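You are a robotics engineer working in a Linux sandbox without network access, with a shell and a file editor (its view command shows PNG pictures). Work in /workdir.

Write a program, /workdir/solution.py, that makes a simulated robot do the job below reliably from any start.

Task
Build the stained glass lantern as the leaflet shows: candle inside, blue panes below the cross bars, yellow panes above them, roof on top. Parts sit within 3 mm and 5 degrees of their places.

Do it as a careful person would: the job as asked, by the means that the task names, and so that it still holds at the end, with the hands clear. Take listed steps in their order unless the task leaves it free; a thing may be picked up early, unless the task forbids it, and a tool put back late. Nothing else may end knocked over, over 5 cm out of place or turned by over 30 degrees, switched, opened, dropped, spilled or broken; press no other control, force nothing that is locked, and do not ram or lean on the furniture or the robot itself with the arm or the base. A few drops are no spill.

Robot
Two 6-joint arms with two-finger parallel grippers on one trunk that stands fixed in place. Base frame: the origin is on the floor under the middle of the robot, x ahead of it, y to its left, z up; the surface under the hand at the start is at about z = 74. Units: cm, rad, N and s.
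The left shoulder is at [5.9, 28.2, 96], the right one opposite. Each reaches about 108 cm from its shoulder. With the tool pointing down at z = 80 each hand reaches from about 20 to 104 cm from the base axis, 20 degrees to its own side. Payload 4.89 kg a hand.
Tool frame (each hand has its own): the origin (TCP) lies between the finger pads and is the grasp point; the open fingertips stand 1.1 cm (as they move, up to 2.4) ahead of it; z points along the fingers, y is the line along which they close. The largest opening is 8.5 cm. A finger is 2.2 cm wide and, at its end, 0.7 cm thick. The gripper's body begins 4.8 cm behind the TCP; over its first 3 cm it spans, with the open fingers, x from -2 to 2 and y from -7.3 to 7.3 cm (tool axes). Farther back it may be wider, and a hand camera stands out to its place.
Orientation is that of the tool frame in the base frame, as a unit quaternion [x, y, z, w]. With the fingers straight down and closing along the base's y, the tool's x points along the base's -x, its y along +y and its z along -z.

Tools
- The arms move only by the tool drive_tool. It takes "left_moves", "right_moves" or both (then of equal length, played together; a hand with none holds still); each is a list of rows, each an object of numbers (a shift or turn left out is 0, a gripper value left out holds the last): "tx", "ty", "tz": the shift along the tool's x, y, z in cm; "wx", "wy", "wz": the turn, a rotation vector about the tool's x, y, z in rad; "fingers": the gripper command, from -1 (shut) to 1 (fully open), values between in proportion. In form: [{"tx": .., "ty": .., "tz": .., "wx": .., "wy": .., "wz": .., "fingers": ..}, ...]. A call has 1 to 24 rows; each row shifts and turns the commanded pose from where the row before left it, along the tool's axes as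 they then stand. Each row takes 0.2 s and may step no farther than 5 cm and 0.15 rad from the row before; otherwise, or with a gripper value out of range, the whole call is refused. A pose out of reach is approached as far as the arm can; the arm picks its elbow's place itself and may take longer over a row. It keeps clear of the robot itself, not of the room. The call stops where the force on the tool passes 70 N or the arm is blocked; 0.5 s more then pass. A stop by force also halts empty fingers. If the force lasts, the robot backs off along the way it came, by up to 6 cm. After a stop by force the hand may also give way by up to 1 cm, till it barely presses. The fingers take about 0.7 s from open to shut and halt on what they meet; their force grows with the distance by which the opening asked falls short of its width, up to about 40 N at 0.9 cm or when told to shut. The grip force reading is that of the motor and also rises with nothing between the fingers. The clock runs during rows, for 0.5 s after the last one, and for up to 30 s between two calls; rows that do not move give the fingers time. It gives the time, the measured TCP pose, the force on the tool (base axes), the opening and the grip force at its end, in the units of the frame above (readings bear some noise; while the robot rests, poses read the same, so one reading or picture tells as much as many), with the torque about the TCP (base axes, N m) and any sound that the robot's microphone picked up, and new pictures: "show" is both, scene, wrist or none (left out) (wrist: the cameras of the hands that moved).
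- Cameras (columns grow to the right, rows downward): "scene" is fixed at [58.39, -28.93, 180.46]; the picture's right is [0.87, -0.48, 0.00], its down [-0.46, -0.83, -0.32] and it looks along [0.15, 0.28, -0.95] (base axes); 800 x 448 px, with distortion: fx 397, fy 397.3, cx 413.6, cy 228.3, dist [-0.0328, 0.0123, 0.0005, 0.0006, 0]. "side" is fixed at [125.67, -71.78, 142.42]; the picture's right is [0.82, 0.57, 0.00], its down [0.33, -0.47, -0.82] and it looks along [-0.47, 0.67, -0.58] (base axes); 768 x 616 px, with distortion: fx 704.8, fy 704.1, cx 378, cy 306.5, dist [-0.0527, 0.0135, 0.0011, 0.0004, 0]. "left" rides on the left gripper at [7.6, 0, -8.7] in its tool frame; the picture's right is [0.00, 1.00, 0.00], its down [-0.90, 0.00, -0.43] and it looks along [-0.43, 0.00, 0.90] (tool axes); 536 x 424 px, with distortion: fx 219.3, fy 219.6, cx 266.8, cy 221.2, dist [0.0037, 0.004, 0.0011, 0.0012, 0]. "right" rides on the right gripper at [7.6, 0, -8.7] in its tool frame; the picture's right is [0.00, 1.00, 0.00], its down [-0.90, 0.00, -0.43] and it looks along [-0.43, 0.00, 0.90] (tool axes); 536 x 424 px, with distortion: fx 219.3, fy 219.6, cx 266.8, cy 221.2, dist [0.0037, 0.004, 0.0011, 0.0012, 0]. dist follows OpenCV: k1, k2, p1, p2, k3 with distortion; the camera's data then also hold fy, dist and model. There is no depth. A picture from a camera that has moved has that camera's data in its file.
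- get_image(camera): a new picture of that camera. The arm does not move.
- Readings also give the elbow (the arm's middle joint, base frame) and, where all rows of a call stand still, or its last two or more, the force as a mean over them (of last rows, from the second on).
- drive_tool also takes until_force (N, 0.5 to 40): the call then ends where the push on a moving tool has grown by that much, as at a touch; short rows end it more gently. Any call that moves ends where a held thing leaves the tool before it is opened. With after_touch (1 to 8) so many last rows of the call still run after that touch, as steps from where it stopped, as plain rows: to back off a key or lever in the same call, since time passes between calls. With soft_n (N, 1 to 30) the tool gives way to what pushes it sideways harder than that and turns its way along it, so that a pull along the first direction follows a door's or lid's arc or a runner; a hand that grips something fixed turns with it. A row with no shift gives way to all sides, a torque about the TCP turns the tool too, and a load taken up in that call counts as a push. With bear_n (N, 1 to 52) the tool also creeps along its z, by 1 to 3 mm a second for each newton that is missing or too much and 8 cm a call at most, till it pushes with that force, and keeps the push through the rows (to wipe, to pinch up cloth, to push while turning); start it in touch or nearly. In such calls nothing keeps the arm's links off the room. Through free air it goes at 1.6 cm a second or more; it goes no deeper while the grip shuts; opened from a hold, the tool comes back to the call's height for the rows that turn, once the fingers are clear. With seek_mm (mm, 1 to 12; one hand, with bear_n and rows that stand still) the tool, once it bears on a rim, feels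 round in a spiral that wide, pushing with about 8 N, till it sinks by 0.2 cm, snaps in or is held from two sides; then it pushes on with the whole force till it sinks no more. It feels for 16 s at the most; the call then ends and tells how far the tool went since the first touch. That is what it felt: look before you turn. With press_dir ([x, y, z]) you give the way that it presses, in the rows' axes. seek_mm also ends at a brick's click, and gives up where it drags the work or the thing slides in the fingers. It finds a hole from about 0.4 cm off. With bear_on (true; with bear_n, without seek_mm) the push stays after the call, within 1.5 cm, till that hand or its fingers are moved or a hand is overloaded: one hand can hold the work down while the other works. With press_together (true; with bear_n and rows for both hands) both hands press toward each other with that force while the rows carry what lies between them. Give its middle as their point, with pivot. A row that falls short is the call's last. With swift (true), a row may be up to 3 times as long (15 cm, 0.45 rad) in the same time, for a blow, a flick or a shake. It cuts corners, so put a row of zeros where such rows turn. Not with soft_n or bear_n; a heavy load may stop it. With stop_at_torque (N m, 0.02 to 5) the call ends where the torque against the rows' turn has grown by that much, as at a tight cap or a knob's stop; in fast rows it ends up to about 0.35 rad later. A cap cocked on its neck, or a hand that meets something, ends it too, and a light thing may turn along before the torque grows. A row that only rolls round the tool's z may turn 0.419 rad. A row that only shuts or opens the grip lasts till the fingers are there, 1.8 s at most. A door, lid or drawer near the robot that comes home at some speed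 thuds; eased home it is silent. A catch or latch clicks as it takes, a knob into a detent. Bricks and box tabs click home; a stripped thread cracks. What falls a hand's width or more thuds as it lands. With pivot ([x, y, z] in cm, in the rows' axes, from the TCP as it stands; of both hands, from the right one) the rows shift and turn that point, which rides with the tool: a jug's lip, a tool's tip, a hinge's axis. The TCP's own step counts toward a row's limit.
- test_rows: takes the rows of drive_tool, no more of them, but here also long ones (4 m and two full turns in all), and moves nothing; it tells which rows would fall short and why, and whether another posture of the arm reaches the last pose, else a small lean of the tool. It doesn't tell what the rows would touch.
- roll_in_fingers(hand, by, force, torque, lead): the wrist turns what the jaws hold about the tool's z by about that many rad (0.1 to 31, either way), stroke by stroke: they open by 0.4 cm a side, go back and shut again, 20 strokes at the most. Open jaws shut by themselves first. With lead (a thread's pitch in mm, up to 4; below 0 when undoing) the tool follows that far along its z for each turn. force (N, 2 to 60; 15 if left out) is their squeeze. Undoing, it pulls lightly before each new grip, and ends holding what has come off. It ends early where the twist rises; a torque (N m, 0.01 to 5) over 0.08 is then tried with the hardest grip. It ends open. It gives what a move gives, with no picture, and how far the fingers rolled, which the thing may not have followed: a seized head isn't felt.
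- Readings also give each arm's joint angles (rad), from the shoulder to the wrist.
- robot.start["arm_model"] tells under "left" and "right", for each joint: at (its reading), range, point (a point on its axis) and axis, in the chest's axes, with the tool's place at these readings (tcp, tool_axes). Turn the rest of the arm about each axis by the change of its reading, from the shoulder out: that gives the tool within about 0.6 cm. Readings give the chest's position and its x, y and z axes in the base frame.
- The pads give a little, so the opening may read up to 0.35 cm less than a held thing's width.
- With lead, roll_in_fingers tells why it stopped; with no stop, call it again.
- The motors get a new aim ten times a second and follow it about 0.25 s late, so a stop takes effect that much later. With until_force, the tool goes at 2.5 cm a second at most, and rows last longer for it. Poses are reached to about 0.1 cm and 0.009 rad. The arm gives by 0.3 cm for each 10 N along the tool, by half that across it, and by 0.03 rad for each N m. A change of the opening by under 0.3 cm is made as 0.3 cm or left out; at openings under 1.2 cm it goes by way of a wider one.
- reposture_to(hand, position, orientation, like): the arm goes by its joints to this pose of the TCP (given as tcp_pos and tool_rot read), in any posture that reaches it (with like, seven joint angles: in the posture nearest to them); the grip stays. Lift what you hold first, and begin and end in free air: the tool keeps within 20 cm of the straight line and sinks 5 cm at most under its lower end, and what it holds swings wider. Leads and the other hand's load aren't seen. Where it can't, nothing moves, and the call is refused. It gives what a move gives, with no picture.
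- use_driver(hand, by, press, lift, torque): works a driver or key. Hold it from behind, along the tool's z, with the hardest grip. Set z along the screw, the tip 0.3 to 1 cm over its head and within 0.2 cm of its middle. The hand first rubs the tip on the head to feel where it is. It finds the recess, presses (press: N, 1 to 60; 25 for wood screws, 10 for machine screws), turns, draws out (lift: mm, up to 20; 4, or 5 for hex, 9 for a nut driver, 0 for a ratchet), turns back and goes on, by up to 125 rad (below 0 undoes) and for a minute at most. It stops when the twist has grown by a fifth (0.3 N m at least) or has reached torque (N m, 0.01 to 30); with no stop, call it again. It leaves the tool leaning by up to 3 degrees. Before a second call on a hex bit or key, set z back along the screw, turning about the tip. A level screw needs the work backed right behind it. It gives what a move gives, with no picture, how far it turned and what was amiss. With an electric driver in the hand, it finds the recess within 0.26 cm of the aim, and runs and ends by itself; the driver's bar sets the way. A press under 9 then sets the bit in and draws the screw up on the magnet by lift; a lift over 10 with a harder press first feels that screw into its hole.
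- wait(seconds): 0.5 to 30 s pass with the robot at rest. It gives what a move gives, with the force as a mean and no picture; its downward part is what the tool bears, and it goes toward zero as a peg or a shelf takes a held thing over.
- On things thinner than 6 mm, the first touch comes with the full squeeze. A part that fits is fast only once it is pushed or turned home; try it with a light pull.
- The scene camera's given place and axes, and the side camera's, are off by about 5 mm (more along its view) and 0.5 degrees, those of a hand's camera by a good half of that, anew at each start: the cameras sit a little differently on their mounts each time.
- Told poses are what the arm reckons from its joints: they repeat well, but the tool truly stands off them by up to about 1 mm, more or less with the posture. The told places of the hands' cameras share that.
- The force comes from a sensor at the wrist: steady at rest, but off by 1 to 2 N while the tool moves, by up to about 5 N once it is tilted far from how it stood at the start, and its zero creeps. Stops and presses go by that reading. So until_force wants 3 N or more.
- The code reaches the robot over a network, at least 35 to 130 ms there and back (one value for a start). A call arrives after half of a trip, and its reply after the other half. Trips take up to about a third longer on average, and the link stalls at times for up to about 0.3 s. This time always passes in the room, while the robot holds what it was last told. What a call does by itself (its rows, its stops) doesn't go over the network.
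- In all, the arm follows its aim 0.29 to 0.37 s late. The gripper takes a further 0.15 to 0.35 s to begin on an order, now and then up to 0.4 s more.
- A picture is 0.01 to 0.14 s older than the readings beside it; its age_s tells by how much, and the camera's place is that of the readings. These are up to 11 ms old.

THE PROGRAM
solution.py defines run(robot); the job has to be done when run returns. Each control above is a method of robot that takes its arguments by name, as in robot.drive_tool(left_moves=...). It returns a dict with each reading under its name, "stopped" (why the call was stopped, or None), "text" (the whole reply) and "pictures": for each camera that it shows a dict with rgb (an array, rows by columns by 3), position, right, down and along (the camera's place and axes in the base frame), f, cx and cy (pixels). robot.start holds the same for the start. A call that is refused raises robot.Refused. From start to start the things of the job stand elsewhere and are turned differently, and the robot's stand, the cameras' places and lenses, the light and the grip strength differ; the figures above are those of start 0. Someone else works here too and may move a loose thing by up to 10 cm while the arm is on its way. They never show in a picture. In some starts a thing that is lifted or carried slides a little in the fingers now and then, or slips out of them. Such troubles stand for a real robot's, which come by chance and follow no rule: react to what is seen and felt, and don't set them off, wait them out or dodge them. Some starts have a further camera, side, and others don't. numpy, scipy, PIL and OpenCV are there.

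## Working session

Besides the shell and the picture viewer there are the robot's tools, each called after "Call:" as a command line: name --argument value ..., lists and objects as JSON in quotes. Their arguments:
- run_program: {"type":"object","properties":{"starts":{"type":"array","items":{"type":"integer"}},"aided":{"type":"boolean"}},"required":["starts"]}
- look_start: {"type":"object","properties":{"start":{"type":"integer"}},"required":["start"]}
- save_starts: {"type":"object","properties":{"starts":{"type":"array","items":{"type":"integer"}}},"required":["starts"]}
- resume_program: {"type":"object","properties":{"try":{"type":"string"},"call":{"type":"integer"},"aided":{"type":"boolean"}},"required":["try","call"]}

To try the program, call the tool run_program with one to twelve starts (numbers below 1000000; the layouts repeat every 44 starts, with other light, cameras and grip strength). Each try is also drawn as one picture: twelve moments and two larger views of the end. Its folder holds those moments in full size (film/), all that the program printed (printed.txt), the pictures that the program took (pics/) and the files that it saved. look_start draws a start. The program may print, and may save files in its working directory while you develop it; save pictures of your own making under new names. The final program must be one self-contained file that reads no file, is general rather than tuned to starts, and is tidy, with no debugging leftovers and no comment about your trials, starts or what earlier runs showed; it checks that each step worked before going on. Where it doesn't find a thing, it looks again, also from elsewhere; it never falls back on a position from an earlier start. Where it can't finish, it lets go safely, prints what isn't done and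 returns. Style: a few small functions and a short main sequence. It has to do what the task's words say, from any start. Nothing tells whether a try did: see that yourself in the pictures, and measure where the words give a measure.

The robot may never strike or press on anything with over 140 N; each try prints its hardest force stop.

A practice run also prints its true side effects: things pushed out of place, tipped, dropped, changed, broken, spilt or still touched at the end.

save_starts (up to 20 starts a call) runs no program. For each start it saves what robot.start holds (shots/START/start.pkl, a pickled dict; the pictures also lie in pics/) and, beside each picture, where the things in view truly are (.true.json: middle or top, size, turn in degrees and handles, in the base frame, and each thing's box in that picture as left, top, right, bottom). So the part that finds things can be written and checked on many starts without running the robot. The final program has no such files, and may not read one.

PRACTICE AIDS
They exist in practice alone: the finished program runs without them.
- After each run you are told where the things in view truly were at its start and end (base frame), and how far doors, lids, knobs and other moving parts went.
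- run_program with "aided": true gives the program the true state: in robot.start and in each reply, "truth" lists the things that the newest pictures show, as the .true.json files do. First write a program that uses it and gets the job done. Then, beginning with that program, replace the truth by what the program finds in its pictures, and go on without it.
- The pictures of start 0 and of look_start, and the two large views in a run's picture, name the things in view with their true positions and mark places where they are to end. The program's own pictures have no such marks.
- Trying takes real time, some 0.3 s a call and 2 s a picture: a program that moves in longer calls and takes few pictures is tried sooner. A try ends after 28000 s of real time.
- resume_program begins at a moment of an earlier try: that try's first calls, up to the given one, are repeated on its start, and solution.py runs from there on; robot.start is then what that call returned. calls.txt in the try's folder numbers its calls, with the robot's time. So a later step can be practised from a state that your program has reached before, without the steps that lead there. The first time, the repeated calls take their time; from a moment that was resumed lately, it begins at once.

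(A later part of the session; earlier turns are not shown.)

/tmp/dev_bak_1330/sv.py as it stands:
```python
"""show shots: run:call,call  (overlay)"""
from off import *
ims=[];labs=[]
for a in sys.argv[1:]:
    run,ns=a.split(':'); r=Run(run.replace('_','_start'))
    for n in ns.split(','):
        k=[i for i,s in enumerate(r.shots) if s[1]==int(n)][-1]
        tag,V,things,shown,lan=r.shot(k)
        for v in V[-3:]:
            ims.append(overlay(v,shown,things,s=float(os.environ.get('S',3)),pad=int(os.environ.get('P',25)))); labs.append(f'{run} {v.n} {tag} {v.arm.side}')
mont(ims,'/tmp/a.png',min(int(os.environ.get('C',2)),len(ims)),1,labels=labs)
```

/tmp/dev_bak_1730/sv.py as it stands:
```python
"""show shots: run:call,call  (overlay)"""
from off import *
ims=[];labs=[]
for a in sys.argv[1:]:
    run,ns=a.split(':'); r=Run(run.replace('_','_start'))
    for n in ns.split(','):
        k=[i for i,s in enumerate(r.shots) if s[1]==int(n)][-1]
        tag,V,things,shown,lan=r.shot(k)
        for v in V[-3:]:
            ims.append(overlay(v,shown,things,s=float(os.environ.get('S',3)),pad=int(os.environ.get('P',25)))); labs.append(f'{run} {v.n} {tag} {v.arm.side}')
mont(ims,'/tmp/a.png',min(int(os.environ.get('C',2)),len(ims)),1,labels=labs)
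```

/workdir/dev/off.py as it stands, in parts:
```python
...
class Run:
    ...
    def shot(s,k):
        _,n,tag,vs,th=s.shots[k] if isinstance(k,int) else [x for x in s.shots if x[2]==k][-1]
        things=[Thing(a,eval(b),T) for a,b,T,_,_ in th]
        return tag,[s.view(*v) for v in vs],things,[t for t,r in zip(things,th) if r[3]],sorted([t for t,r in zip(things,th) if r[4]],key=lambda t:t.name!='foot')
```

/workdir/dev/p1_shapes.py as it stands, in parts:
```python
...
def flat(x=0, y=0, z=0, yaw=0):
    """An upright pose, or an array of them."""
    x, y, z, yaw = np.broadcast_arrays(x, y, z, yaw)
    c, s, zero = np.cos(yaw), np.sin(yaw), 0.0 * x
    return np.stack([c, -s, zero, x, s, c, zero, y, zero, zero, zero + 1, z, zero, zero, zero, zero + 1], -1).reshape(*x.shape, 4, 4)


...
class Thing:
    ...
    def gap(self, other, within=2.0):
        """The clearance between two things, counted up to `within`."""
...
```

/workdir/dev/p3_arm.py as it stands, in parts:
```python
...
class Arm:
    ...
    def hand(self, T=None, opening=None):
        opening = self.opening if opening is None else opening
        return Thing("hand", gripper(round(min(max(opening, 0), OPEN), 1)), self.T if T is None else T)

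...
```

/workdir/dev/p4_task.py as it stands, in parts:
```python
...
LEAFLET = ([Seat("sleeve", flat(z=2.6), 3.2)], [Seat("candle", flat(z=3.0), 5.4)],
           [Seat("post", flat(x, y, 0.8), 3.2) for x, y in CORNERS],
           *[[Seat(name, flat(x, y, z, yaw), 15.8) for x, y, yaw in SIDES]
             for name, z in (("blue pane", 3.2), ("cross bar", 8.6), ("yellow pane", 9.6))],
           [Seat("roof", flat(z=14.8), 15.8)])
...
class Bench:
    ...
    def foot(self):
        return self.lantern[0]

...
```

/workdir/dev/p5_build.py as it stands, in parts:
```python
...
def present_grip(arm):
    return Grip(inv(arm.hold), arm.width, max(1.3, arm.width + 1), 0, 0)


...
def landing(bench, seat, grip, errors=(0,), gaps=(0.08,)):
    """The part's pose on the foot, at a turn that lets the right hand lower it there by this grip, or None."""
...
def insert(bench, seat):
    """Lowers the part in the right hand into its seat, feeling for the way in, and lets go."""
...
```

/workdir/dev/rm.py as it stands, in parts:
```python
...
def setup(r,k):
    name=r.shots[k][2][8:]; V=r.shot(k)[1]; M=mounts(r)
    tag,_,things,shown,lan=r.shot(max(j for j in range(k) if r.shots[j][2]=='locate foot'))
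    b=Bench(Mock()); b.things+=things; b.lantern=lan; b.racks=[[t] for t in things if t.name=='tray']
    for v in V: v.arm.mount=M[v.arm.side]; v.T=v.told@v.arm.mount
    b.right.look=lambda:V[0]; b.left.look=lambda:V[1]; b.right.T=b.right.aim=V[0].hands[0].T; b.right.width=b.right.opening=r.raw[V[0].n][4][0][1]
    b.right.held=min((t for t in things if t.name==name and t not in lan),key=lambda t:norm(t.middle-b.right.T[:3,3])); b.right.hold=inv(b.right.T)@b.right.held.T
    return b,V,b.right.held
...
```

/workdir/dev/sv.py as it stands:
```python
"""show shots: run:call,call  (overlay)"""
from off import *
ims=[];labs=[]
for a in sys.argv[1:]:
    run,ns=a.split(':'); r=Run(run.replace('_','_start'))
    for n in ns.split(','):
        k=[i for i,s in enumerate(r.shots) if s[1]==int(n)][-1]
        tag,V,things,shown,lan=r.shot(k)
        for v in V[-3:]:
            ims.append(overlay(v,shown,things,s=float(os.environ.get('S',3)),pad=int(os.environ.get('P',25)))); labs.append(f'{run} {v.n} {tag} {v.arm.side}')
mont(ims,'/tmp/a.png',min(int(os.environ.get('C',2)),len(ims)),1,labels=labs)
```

View /workdir/runs/018_start75/film.png

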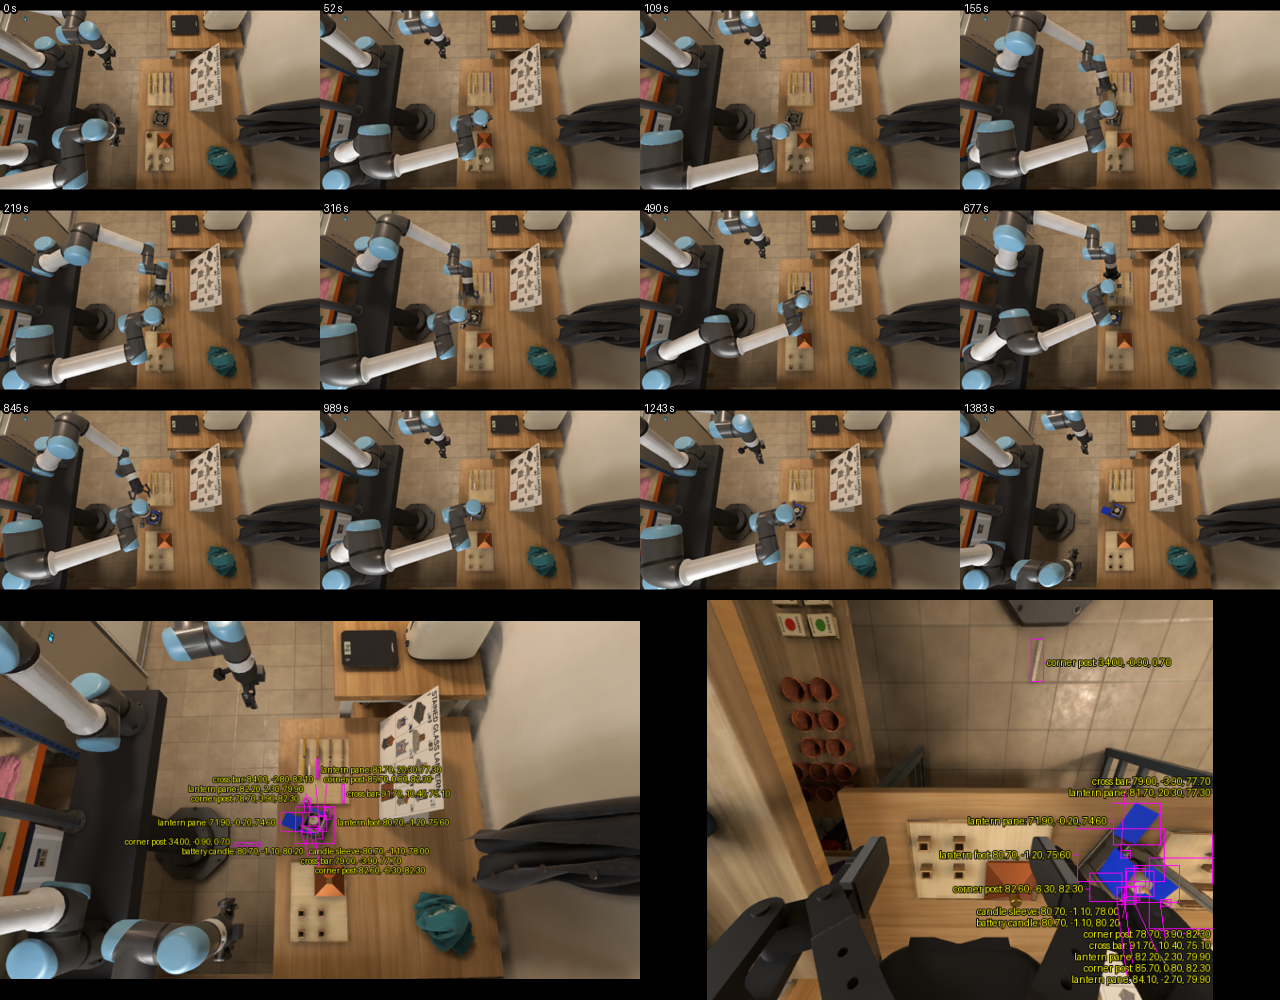

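```bash
cd /workdir; awk '$1>=452 && $1<=500' runs/018_start75/out.txt | cut -c1-330
```

```text
452 898s c100    drive r [82.12 -6.97 85.17] miss [ 0.06  -0.087  0.837] F [-0.4  0.   1.4] w 0.88 STOP
452 898s c100   lowered cross bar left -0.06 of 7.20 [0 0] 4 [-0.4  0.   1.4]
453 900s c100    grip right 1.88 -> 1.88 F [-0.6  0.1  0.7]
455 903s c100    grip right 0 -> 0.0 F [-0.4  0.2  0. ]
456 906s c100    drive r [82.15 -6.99 85.97] miss [ 0.09  -0.107  0.903] F [-0.2  0.   1.1] w 0.0 STOP
456 906s c100   pressed cross bar left 0.00 4 [-0.2  0.   1.1] 
458 907s c100   seated cross bar 
460 913s c100    drive l [ 61.22  35.46 100.27] miss [0.066 0.062 0.27 ] F [-1.2 -0.4 -0.2] w 8.53 
460 913s c101 install cross bar [85.65  7.96 75.1 ] to [-3.8  0.   8.6]
463 922s c102    grip right 2.0 -> 2.0 F [-0.8 -0.4 -0.8]
464 922s c102     best_fit [0.466 0.426 0.362 0.356 0.217]
464 922s c102   locate cross bar s 0.47 0.47 at [85.61  8.03 75.1 ] moved [0.066 0.037 0.   ] -0.011 
465 924s c102    settle miss [ 0.02  -0.007  0.01 ] 0
466 926s c102    drive r [85.66  9.59 77.46] miss [ 0.01  -0.027  0.02 ] F [-0.3 -0.1 -0.5] w 2.0 
467 927s c102    grip right 0 -> 0.88 F [-1.2  0.6 -0.1]
472 940s c106     best_fit [0.476 0.427 0.434 0.348 0.286]
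472 940s c106   locate foot s 0.48 0.46 at [78.41 -6.06 75.6 ] moved [-0.018 -0.055  0.   ] 0.010 
473 940s c107     best_fit [0.587 0.167 0.32  0.547 0.514]
473 940s c107   side s 0.59 [0.01  0.079 0.021]
473 940s c107     best_fit [0.329 0.326 0.329 0.259 0.35  0.27  0.244 0.09  0.2  ]
473 940s c107   gauge cross bar s 0.35 [-0.099  0.003 -0.166] [0.08] right 
473 940s c107   measure cross bar  
474 943s c107    settle miss [ 0.034 -0.     0.073] 0
475 946s c107    drive r [75.84 -9.4  91.79] miss [ 0.05 -0.01  6.28] F [-0.7  0.6  1.5] w 0.88 STOP
475 946s c107   lowered cross bar left 6.36 of 7.20 [0 0] 4 [-0.7  0.6  1.5]
476 947s c107    drive r [75.86 -9.38 91.78] miss [0.07 0.01 7.25] F [-0.7  0.4  1.9] w 0.88 STOP
476 947s c107   lowered cross bar left 6.35 of 7.20 [0 0] 8 [-0.7  0.4  1.9]
477 948s c107    drive r [75.89 -9.36 91.73] miss [0.1  0.03 7.2 ] F [-0.8  1.   2.7] w 0.88 STOP
477 948s c107   lowered cross bar left 6.30 of 7.20 [0 0] 16 [-0.8  1.   2.7]
479 951s c107    settle miss [-0.013 -0.013 -0.044] 0
480 953s c107    drive r [75.66 -9.36 91.81] miss [ 0.05 -0.01  6.23] F [-0.6  0.6  1.6] w 0.88 STOP
480 953s c107   lowered cross bar left 6.31 of 7.20 [0.2 0] 4 [-0.6  0.6  1.6]
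481 954s c107    drive r [75.67 -9.34 91.8 ] miss [0.06 0.01 7.2 ] F [-0.2  0.5  1.5] w 0.88 STOP
481 954s c107   lowered cross bar left 6.30 of 7.20 [0.2 0] 8 [-0.2  0.5  1.5]
482 956s c107    drive r [75.67 -9.34 91.79] miss [0.06 0.01 7.19] F [0.5 1.3 3.9] w 0.88 STOP
482 956s c107   lowered cross bar left 6.29 of 7.20 [0.2 0] 16 [0.5 1.3 3.9]
484 958s c107    settle miss [-0.024 -0.041  0.007] 0
485 963s c107    drive r [76.06 -9.5  86.75] miss [ 0.08 -0.07  1.31] F [ 0.4  0.1 -0.6] w 0.88 STOP
485 963s c107   lowered cross bar left 1.39 of 7.20 [-0.2 0] 4 [ 0.4  0.1 -0.6]
486 966s c107    drive r [76.06 -9.41 85.51] miss [0.08 0.02 1.05] F [0.4 0.8 2. ] w 0.88 STOP
486 966s c107   lowered cross bar left 0.15 of 7.20 [-0.2 0] 8 [0.4 0.8 2. ]
487 967s c107    grip right 1.88 -> 1.88 F [-0.3  1.4  1. ]
489 970s c107    grip right 0 -> 1.4 F [-0.5  1.1 -0.1]
490 971s c107    drive r [75.99 -9.44 87.82] miss [ 0.01 -0.01  3.54] F [-0.3  0.8  0.2] w 1.4 STOP
490 971s c107   pressed cross bar left 7.21 4 [-0.3  0.8  0.2] 
491 973s c107    drive r [76.01 -9.44 87.82] miss [ 0.03 -0.01  3.54] F [-0.8  0.6  0.8] w 1.4 STOP
491 973s c107   pressed cross bar left 7.21 10 [-0.8  0.6  0.8] 
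492 975s c107    drive r [76.06 -9.46 87.81] miss [ 0.08 -0.03  3.53] F [-0.5  0.3  1.5] w 1.4 STOP
492 975s c107   pressed cross bar left 7.20 20 [-0.5  0.3  1.5] 
493 978s c107    drive r [76.13 -9.49 83.32] miss [ 0.15 -0.06  1.21] F [-0.1 -0.8 26.3] w 1.4 
493 978s c107 SETBACK the right hand was stopped on its way
494 982s c107    drive l [ 61.31  35.43 100.16] miss [0.156 0.032 0.16 ] F [-0.7  0.4 -0.1] w 8.53 
494 982s c108  restage cross bar [77.71 16.39 75.1 ] by right to [79.01  6.1  74.6 ] [0.]
496 989s c113    drive r [78.05 -3.44 87.11] miss [-0.236 -0.272 -0.157] F [-7.3 -7.4  0.4] w 1.48 
497 990s c113    drive r [79.18  0.01 86.44] miss [ -2.73 -10.5    3.53] F [-0.6 -3.6  1. ] w 0.0 STOP heard: thud stopped in row 2 (right hand): the held thing left the tool; the commanded pose is now the measured one
497 990s c113 SETBACK the right hand was stopped on its way
498 994s c113    drive l [ 61.26  35.47 106.17] miss [0.106 0.072 0.17 ] F [-0.3 -0.2 -0.5] w 8.53  heard: thud
```

```bash
cd /workdir; for x in 79:532 79:604 91:481 91:556 103:649 88:178; do s=${x%:*}; n=${x#*:}; echo "== $x"; awk -v n=$n '$1>=n-7 && $1<=n' runs/018_start$s/out.txt | cut -c1-250 | grep -v best_fit | tail -7; done; for x in 75:315 114:153; do s=${x%:*}; n=${x#*:}; echo "== $x"; awk -v n=$n '$1>=n-9 && $1<=n+5' runs/018_start$s/out.txt | cut -c1-200 | grep -v best_fit; done
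```

```text
== 79:532
527 1086s c106    grip right 1.8 -> 1.8 F [ 0.5 -0.6  0.4]
528 1086s c107   locate yellow pane s 0.51 0.63 at [70.73 16.36 77.3 ] moved [ 0.058 -0.032  0.   ] -0.005 
529 1088s c107    settle miss [ 0.055  0.022 -0.05 ] 0
530 1090s c107    drive r [70.76 16.39 80.4 ] miss [ 0.025  0.032 -0.   ] F [ 0.  -0.4  1.3] w 1.8 
531 1092s c107    grip right 0 -> 0.28 F [-0.2 -0.5  1.5]
532 1094s c107    drive r [70.76 16.4  84.97] miss [ 0.03  0.04 -1.73] F [-0.1  0.2  0. ] w 0.0 STOP stopped in row 6 (right hand): the held thing left the tool; the commanded pose is now the measured one
532 1094s c107 SETBACK the yellow pane slipped out of the right hand
== 79:604
599 1244s c145    grip right 1.8 -> 1.8 F [ 0.3 -0.8  0.6]
600 1244s c146   locate yellow pane s 0.54 0.59 at [75.93 16.12 77.3 ] moved [-0.122 -0.101 -0.   ] 0.001 
601 1246s c146    settle miss [ 0.019  0.012 -0.016] 0
602 1248s c146    drive r [75.93 15.91 80.97] miss [ 0.009 -0.028 -0.019] F [-0.5 -0.2  0.7] w 1.8 
603 1250s c146    grip right 0 -> 0.28 F [-0.6  0.   0.5]
604 1251s c146    drive r [75.93 15.93 85.27] miss [ 0.01 -0.01 -2.02] F [-0.4 -0.1  0.1] w 0.0 STOP stopped in row 6 (right hand): the held thing left the tool; the commanded pose is now the measured one
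604 1251s c146 SETBACK the yellow pane slipped out of the right hand
== 91:481
476 964s c103    grip right 1.8 -> 1.81 F [ 0.3 -0.5 -0.5]
477 964s c104   locate yellow pane s 0.51 0.54 at [74.47  7.67 77.3 ] moved [ 0.017 -0.002  0.   ] 0.001 
478 966s c104    settle miss [-0.007 -0.027  0.01 ] 0
479 968s c104    drive r [74.45  7.62 80.42] miss [-0.017 -0.047  0.02 ] F [ 0.5 -0.3 -0.3] w 1.81 
480 970s c104    grip right 0 -> 0.28 F [ 0.6 -0.1 -0.5]
481 972s c104    drive r [74.45  7.62 85.41] miss [-0.02 -0.05 -1.29] F [ 0.5 -0.3 -0.8] w 0.0 STOP stopped in row 7 (right hand): the held thing left the tool; the commanded pose is now the measured one
481 972s c104 SETBACK the yellow pane slipped out of the right hand
== 91:556
551 1116s c140    grip right 1.8 -> 1.81 F [-0.1 -0.6 -0.4]
552 1116s c141   locate yellow pane s 0.49 0.64 at [68.41 16.27 77.3 ] moved [-0.062  0.088 -0.   ] 0.003 
553 1118s c141    settle miss [0.016 0.01  0.08 ] 0
554 1120s c141    drive r [68.45 16.29 80.44] miss [0.036 0.02  0.04 ] F [ 0.  -1.1 -0.2] w 1.81 
555 1122s c141    grip right 0 -> 0.28 F [ 0.2 -1.1  0.1]
556 1124s c141    drive r [68.43 16.29 84.43] miss [ 0.02  0.02 -2.27] F [-0.4 -1.  -1.4] w 0.0 STOP stopped in row 6 (right hand): the held thing left the tool; the commanded pose is now the measured one
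556 1124s c141 SETBACK the yellow pane slipped out of the right hand
== 103:649
644 1319s c140    grip right 1.8 -> 1.8 F [-0.4 -0.6 -0.3]
645 1319s c140   locate yellow pane s 0.54 0.65 at [79.17 21.75 77.3 ] moved [-0.015 -0.009  0.   ] 0.001 
646 1321s c140    settle miss [-0.028 -0.03  -0.01 ] 0
647 1323s c140    drive r [79.18 21.15 80.87] miss [ 0.012  0.01  -0.   ] F [ 0.1 -0.4 -0.2] w 1.8 
648 1324s c140    grip right 0 -> 0.29 F [ 0.1 -0.4 -0.2]
649 1326s c140    drive r [79.17 21.14 86.46] miss [ 0.002 -0.    -0.71 ] F [-0.3 -0.3 -0.1] w 0.0 STOP stopped in row 8 (right hand): the held thing left the tool; the commanded pose is now the measured one
649 1326s c140 SETBACK the yellow pane slipped out of the right hand
== 88:178
173 331s c43    grip right 3.2 -> 3.2 F [0.4 0.2 1.1]
174 331s c43   locate post s 0.56 0.61 at [ 79.33 -45.22  82.1 ] moved [ 0.036  0.026 -0.   ] 0.001 
175 333s c43    settle miss [-0.016  0.063  0.02 ] 0
176 336s c43    drive r [ 79.32 -45.17  87.85] miss [-0.006  0.053 -0.05 ] F [0.3 0.6 0.2] w 3.2 
177 337s c43    grip right 0 -> 1.4 F [0.2 0.8 0.3]
178 340s c43    drive r [ 79.32 -45.15  94.22] miss [-0.006  0.073  0.02 ] F [0.9 0.4 0.8] w 0.0 STOP stopped in row 8 (right hand): the held thing left the tool; the commanded pose is now the measured one
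178 340s c43 SETBACK the post slipped out of the right hand
== 75:315
306 616s c75    grip right 8.5 -> 8.53 F [-0.3  0.2 -0.5]
308 616s c75   gauge blue pane s 0.62 [-0.019 -0.005 -0.017] [-0.002] left 
309 618s c75    grip right 1.8 -> 1.8 F [ 0.4  0.2 -0.3]
310 619s c75  hand over blue pane to right at [78.11 18.93 82.03] 
312 624s c75    drive r [78.04 15.84 85.13] miss [-0.053  0.01  -0.001] F [-0.5  0.1 -0.7] w 1.8 
313 626s c75    grip right 0 -> 0.28 F [ 0.8  0.2 -0.6]
314 627s c75    grip left 1.3 -> 1.27 F [-1.4 -0.1 -0.3]
315 629s c77 SETBACK the right hand finds no free way
316 634s c77    drive l [61.14 35.63 99.81] miss [-0.043  0.223 -0.19 ] F [0.4 0.1 0.1] w 1.27 
320 642s c78    grip left 8.5 -> 8.47 F [-2.  -0.2  1. ]
== 114:153
144 273s c35   seated post 
146 278s c35 install post [ 80.16 -44.67  82.1 ] to [3.8 3.8 0.8]
148 281s c35    grip right 3.2 -> 3.18 F [-0.7  1.2 -0.9]
149 281s c36   locate post s 0.50 0.60 at [ 80.2  -44.61  82.1 ] moved [ 0.035  0.053 -0.   ] -0.001 
150 283s c36    settle miss [ 0.033 -0.008 -0.13 ] 0
151 286s c36    drive r [ 80.23 -44.63  87.84] miss [ 0.033 -0.018 -0.06 ] F [-0.5  1.  -1.4] w 3.18 
152 288s c36    grip right 0 -> 1.41 F [-0.4  1.4 -1.4]
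153 290s c46 SETBACK the right hand finds no free way
158 312s c48   gauge post s 0.53 [ 0.033 -0.012 -0.024] [0.] right 
```

```bash
cd /workdir/dev; cat > /tmp/q.py <<'E'
import sys; sys.path.insert(0,'/workdir/dev')
from rm import *
r=Run('018_start75'); k=[i for i,s in enumerate(r.shots) if s[1]==473][-1]
b,V,part=setup(r,k); arm=b.right
seat=[s for s in LEAFLET[4] if s.T[0,3]<-1][0]
print('hold before',arm.hold.round(2))
g=present_grip(arm); target=landing(b,seat,g,gaps=(0.08,-0.15))
after=r.shot(k)[3][-1]; hold2=inv(arm.T)@after.T
print('hold after',hold2.round(2))
for nm,h in (('before',arm.hold),('after',hold2)):
  for op in (0,0.9,1.9):
    print(nm,op,[round(min(arm.hand(b.foot.T@target@flat(z=z)@inv(h),op).gap(t) for t in b.lantern if t.name=='post'),2) for z in np.arange(0,8,1.)])
E
python /tmp/q.py; S=3 P=60 python sv.py 018_75:473
```

```text
hold before [[ 0.91 -0.    0.41 -2.59]
 [-0.   -1.   -0.   -0.  ]
 [ 0.41 -0.   -0.91  2.01]
 [ 0.    0.    0.    1.  ]]
hold after [[ 0.94  0.    0.34 -2.67]
 [ 0.   -1.   -0.    0.  ]
 [ 0.34  0.   -0.94  2.04]
 [ 0.    0.    0.    1.  ]]
before 0 [np.float64(-0.43), np.float64(-0.43), np.float64(-0.43), np.float64(-0.43), np.float64(-0.43), np.float64(-0.43), np.float64(-0.23), np.float64(0.57)]
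before 0.9 [np.float64(-0.25), np.float64(-0.25), np.float64(-0.25), np.float64(-0.25), np.float64(-0.25), np.float64(-0.25), np.float64(-0.23), np.float64(0.57)]
before 1.9 [np.float64(0.25), np.float64(0.25), np.float64(0.25), np.float64(0.25), np.float64(0.25), np.float64(0.25), np.float64(0.25), np.float64(0.58)]
after 0 [np.float64(-0.57), np.float64(-0.57), np.float64(-0.57), np.float64(-0.57), np.float64(-0.57), np.float64(-0.57), np.float64(-0.25), np.float64(0.47)]
after 0.9 [np.float64(-0.26), np.float64(-0.26), np.float64(-0.26), np.float64(-0.26), np.float64(-0.26), np.float64(-0.26), np.float64(-0.26), np.float64(0.47)]
after 1.9 [np.float64(0.23), np.float64(0.22), np.float64(0.24), np.float64(0.24), np.float64(0.24), np.float64(0.24), np.float64(0.24), np.float64(0.47)]
```

View /tmp/a.png

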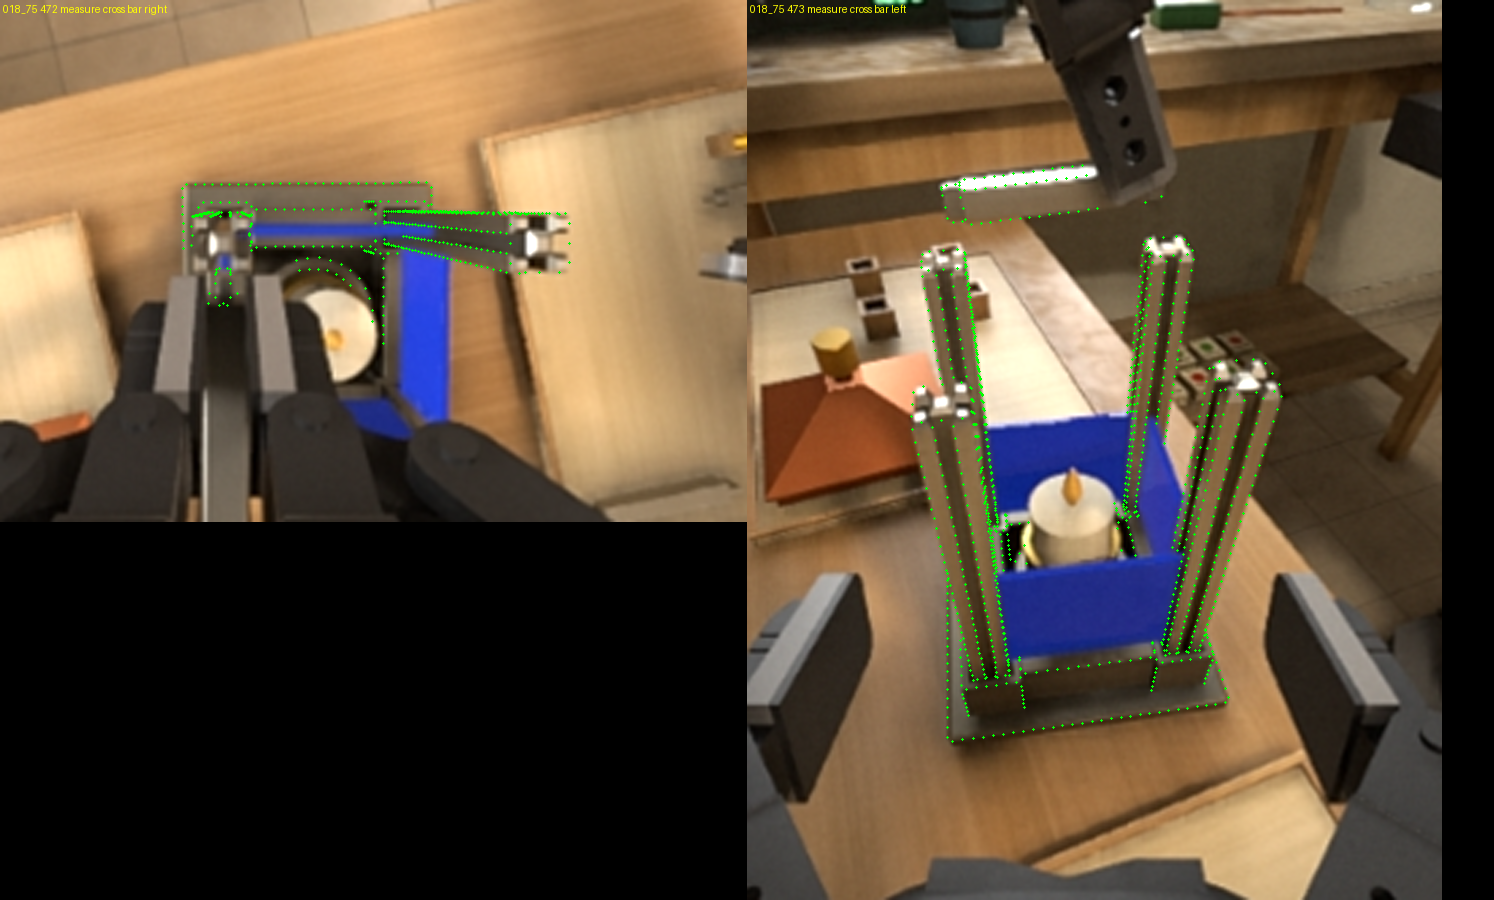

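```bash
cd /workdir/dev; cat mock.py; cat mock3.py | head -60
```

```text
"""kinematic mock of the task layer on surveyed worlds"""
import off; from off import *
import traceback
G=off.__dict__
def blind(): G.update(gauge=lambda *a:True); Arm.look=lambda s:None
class Mock:
    def __init__(s):
        s.T={'left':pointing(60,28,100),'right':pointing(66,-36,102)}; s.w={'left':8.5,'right':8.5}; s.t=0; s.n=0
        s.start={'arm_model':{k:{'point':[[6,y,0]]} for k,y in(('left',42),('right',-42))},'chest position':[0,0,96],**s.rep()}
    def rep(s):
        r={'stopped':None,'text':''}
        for k,T in s.T.items(): r.update({k+'_tcp_pos':T[:3,3],k+'_tool_rot':Rotation.from_matrix(T[:3,:3]).as_quat(),k+'_width':s.w[k],k+'_wrist_force':[0,0,0]})
        return r
    def drive_tool(s,**a):
        s.n+=1
        for k in s.T:
            for row in a.get(k+'_moves',[]):
                v=[row.get(q,0) for q in('tx','ty','tz','wx','wy','wz')]
                assert norm(v[:3])<=5 and norm(v[3:])<=.15,v
                s.T[k]=s.T[k]@pose(v[:3],v[3:]); s.t+=.2
                if 'fingers' in row:
                    s.w[k]=(row['fingers']+1)*4.25; s.t+=.7
                    if s.w[k]<.01 and 'grip' in sys._getframe(2).f_locals: s.w[k]=sys._getframe(2).f_locals['grip'].width
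        s.t+=.6
        return s.rep()
def world(b,st):
    W=pickle.load(open(f'/workdir/dev/worlds/w{st}.pkl','rb'))
    for name,T,half in W:
        sh=TRAY if name=='tray' else (PANE_HOLDER if half[0]>2 else POST_HOLDER) if name=='holder' else Shape(box(30,30,0,19 if half[2]==15 else 2*half[2],edges=""),step=3) if name=='surroundings' else None
        t=b.add(name,T,sh)
        if name=='tray': b.racks.append([t])
        if name=='foot': b.lantern.append(t)
        if name=='post' or 'pane' in name: b.racks[name!='post'].append(t)
def trial(st,edit=None):
    m=Mock(); keep={}; m.Refused=KeyboardInterrupt
    def survey(b):
        if not keep:
            world(b,st); keep['b']=b
            if edit: edit(b)
        b.sure=True
    def persist(b,step,*a):
        if not b.sure: survey(b)
        try: step(b,*a)
        except Setback as e: keep['e']='SETBACK '+str(e)+' @'+' '.join(f.name for f in traceback.extract_tb(e.__traceback__)[1:]); raise
    def press(b):
        arm,part=b.right,b.lantern[-1]; arm.grip(max(0,arm.width-1.4)); top=next(T for T in between(arm.aim,raised(arm.aim,-9),0.04) if arm.hand(T).gap(part)<0)
        if arm.room(top,without=[part,b.left])<.1 or abs(arm.hand(top).bottom-part.top+1.8*(part.name=='candle'))>.4: keep['p']=keep.get('p','')+' press %s %.2f %.2f'%(part.name,arm.room(top,without=[part,b.left]),arm.hand(top).bottom-part.top)
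        arm.move(raised(top,max(t.top for t in b.lantern)-part.top+3),2)
    def count(f):
        def g(*a): keep[f.__name__]=keep.get(f.__name__,0)+1; return f(*a)
        return g
    G.update(survey=survey,persist=persist,locate=lambda *a,**k:True,measure=lambda *a:None,foot_views=lambda *a:None,press_home=press,print=lambda *a:0,**{f.__name__:count(f) for f in ORIG})
    blind()
    t0=time.process_time()
    G['run'](m); del G['print']
    print(st,keep.get('e','ok'),len(keep['b'].lantern),'sim %.0f calls %d cpu %.0f'%(m.t,m.n,time.process_time()-t0),*[keep.get(f.__name__,0) for f in ORIG],keep.get('p',''),flush=True)
    return keep['b']
ORIG=[hand_over,set_down]
if __name__=='__main__':
    note=DBG.note
    DBG.note=lambda *a: sys.stdout.write(' '.join(map(str,a))+'\n') if len(sys.argv)==2 and not a[0].startswith('  ') else None
    for st in sys.argv[1:]: trial(st)
"""random falls on the stored worlds, then the mock plans the recovery"""
from mock import *
def fall(b,name,rnd):
    sh=KINDS[name].shape
    src=[t for t in b.things if t.name==name and t not in b.lantern]; src=src[rnd.integers(len(src))]
    for g in b.racks:
        if src in g: g.remove(src)
    b.things.remove(src)
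    rolls={'sleeve':(QUARTER,QUARTER,QUARTER,np.pi),'roof':(0,2.15),'cross bar':(0,QUARTER)}.get(name,(QUARTER,))
    for _ in range(3000):
        p=src.middle+(b.foot.middle-src.middle)*rnd.uniform(0,1)+rnd.normal(0,4.5,3)
        T=flat(*p[:2],0,rnd.uniform(0,6.3))@pose(turn=(rolls[rnd.integers(len(rolls))],0,0))@flat(yaw=rnd.uniform(0,6.3)*(KINDS[name].turn==0))@pose(-sh.middle)
        t=Thing(name,sh,T); t.T=raised(T,b.floor(*p[:2])-t.bottom)
        if all(t.gap(o)>-.02 for o in b.things): b.things.append(t); return t
def one(st,name,seed):
    m=Mock(); m.Refused=KeyboardInterrupt; b=Bench(m); world(b,st); b.sure=True; rnd=np.random.default_rng(seed); log=[]
    def note(*a):
        if a[0] in('install',' restage',' hand over',' nudge'): log.append(a[0].strip()[:4]+':'+''.join(str(x)[0] for x in a if isinstance(x,str) and x in('left','right')))
        if a[0]==' nudge': b.moved=a[-1]
    DBG.note=lambda *a:0; G.update(locate=lambda *a,**k:True,foot_views=lambda *a:None); blind()
    fetch_foot(b); seats=[s for x in LEAFLET for s in x]; i=next(i for i,s in enumerate(seats) if s.name==name)
    for s in seats[:i]:
        t=b.loose(s.name)[0]; t.T=b.foot.T@s.T
        for g in b.racks:
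            if t in g: g.remove(t)
        b.lantern.append(t)
    part=fall(b,name,rnd); at=part.middle-b.foot.middle; tilt=np.degrees(np.arccos(part.T[2,2].clip(-1,1)))
    for t in b.loose(name):
        if t is not part: t.name='other'
    DBG.note=note; t0=time.process_time(); r=''
    for _ in range(3):
        try:
            b.park(b.left); fetch(b,seats[i]); r='ok'; assert landing(b,seats[i],present_grip(b.right),gaps=(.08,-.15)) is not None,'landing'; break
        except (Setback,AssertionError) as e:
            r='SETBACK %s'%e+' @'+' '.join(f.name for f in traceback.extract_tb(e.__traceback__)[2:])
            if part not in b.things and hasattr(b,'moved'): part.T=flat(*b.moved)@part.T; b.things.append(part); del b.moved
            else: break
    print(st,seed,name,at[:2].round(),'t%.0f'%tilt,r,*log,'cpu %.0f'%(time.process_time()-t0),flush=True); return b
if __name__=='__main__':
    for seed in eval(sys.argv[2]): one(seed%40,sys.argv[1].replace('_',' '),seed)
```

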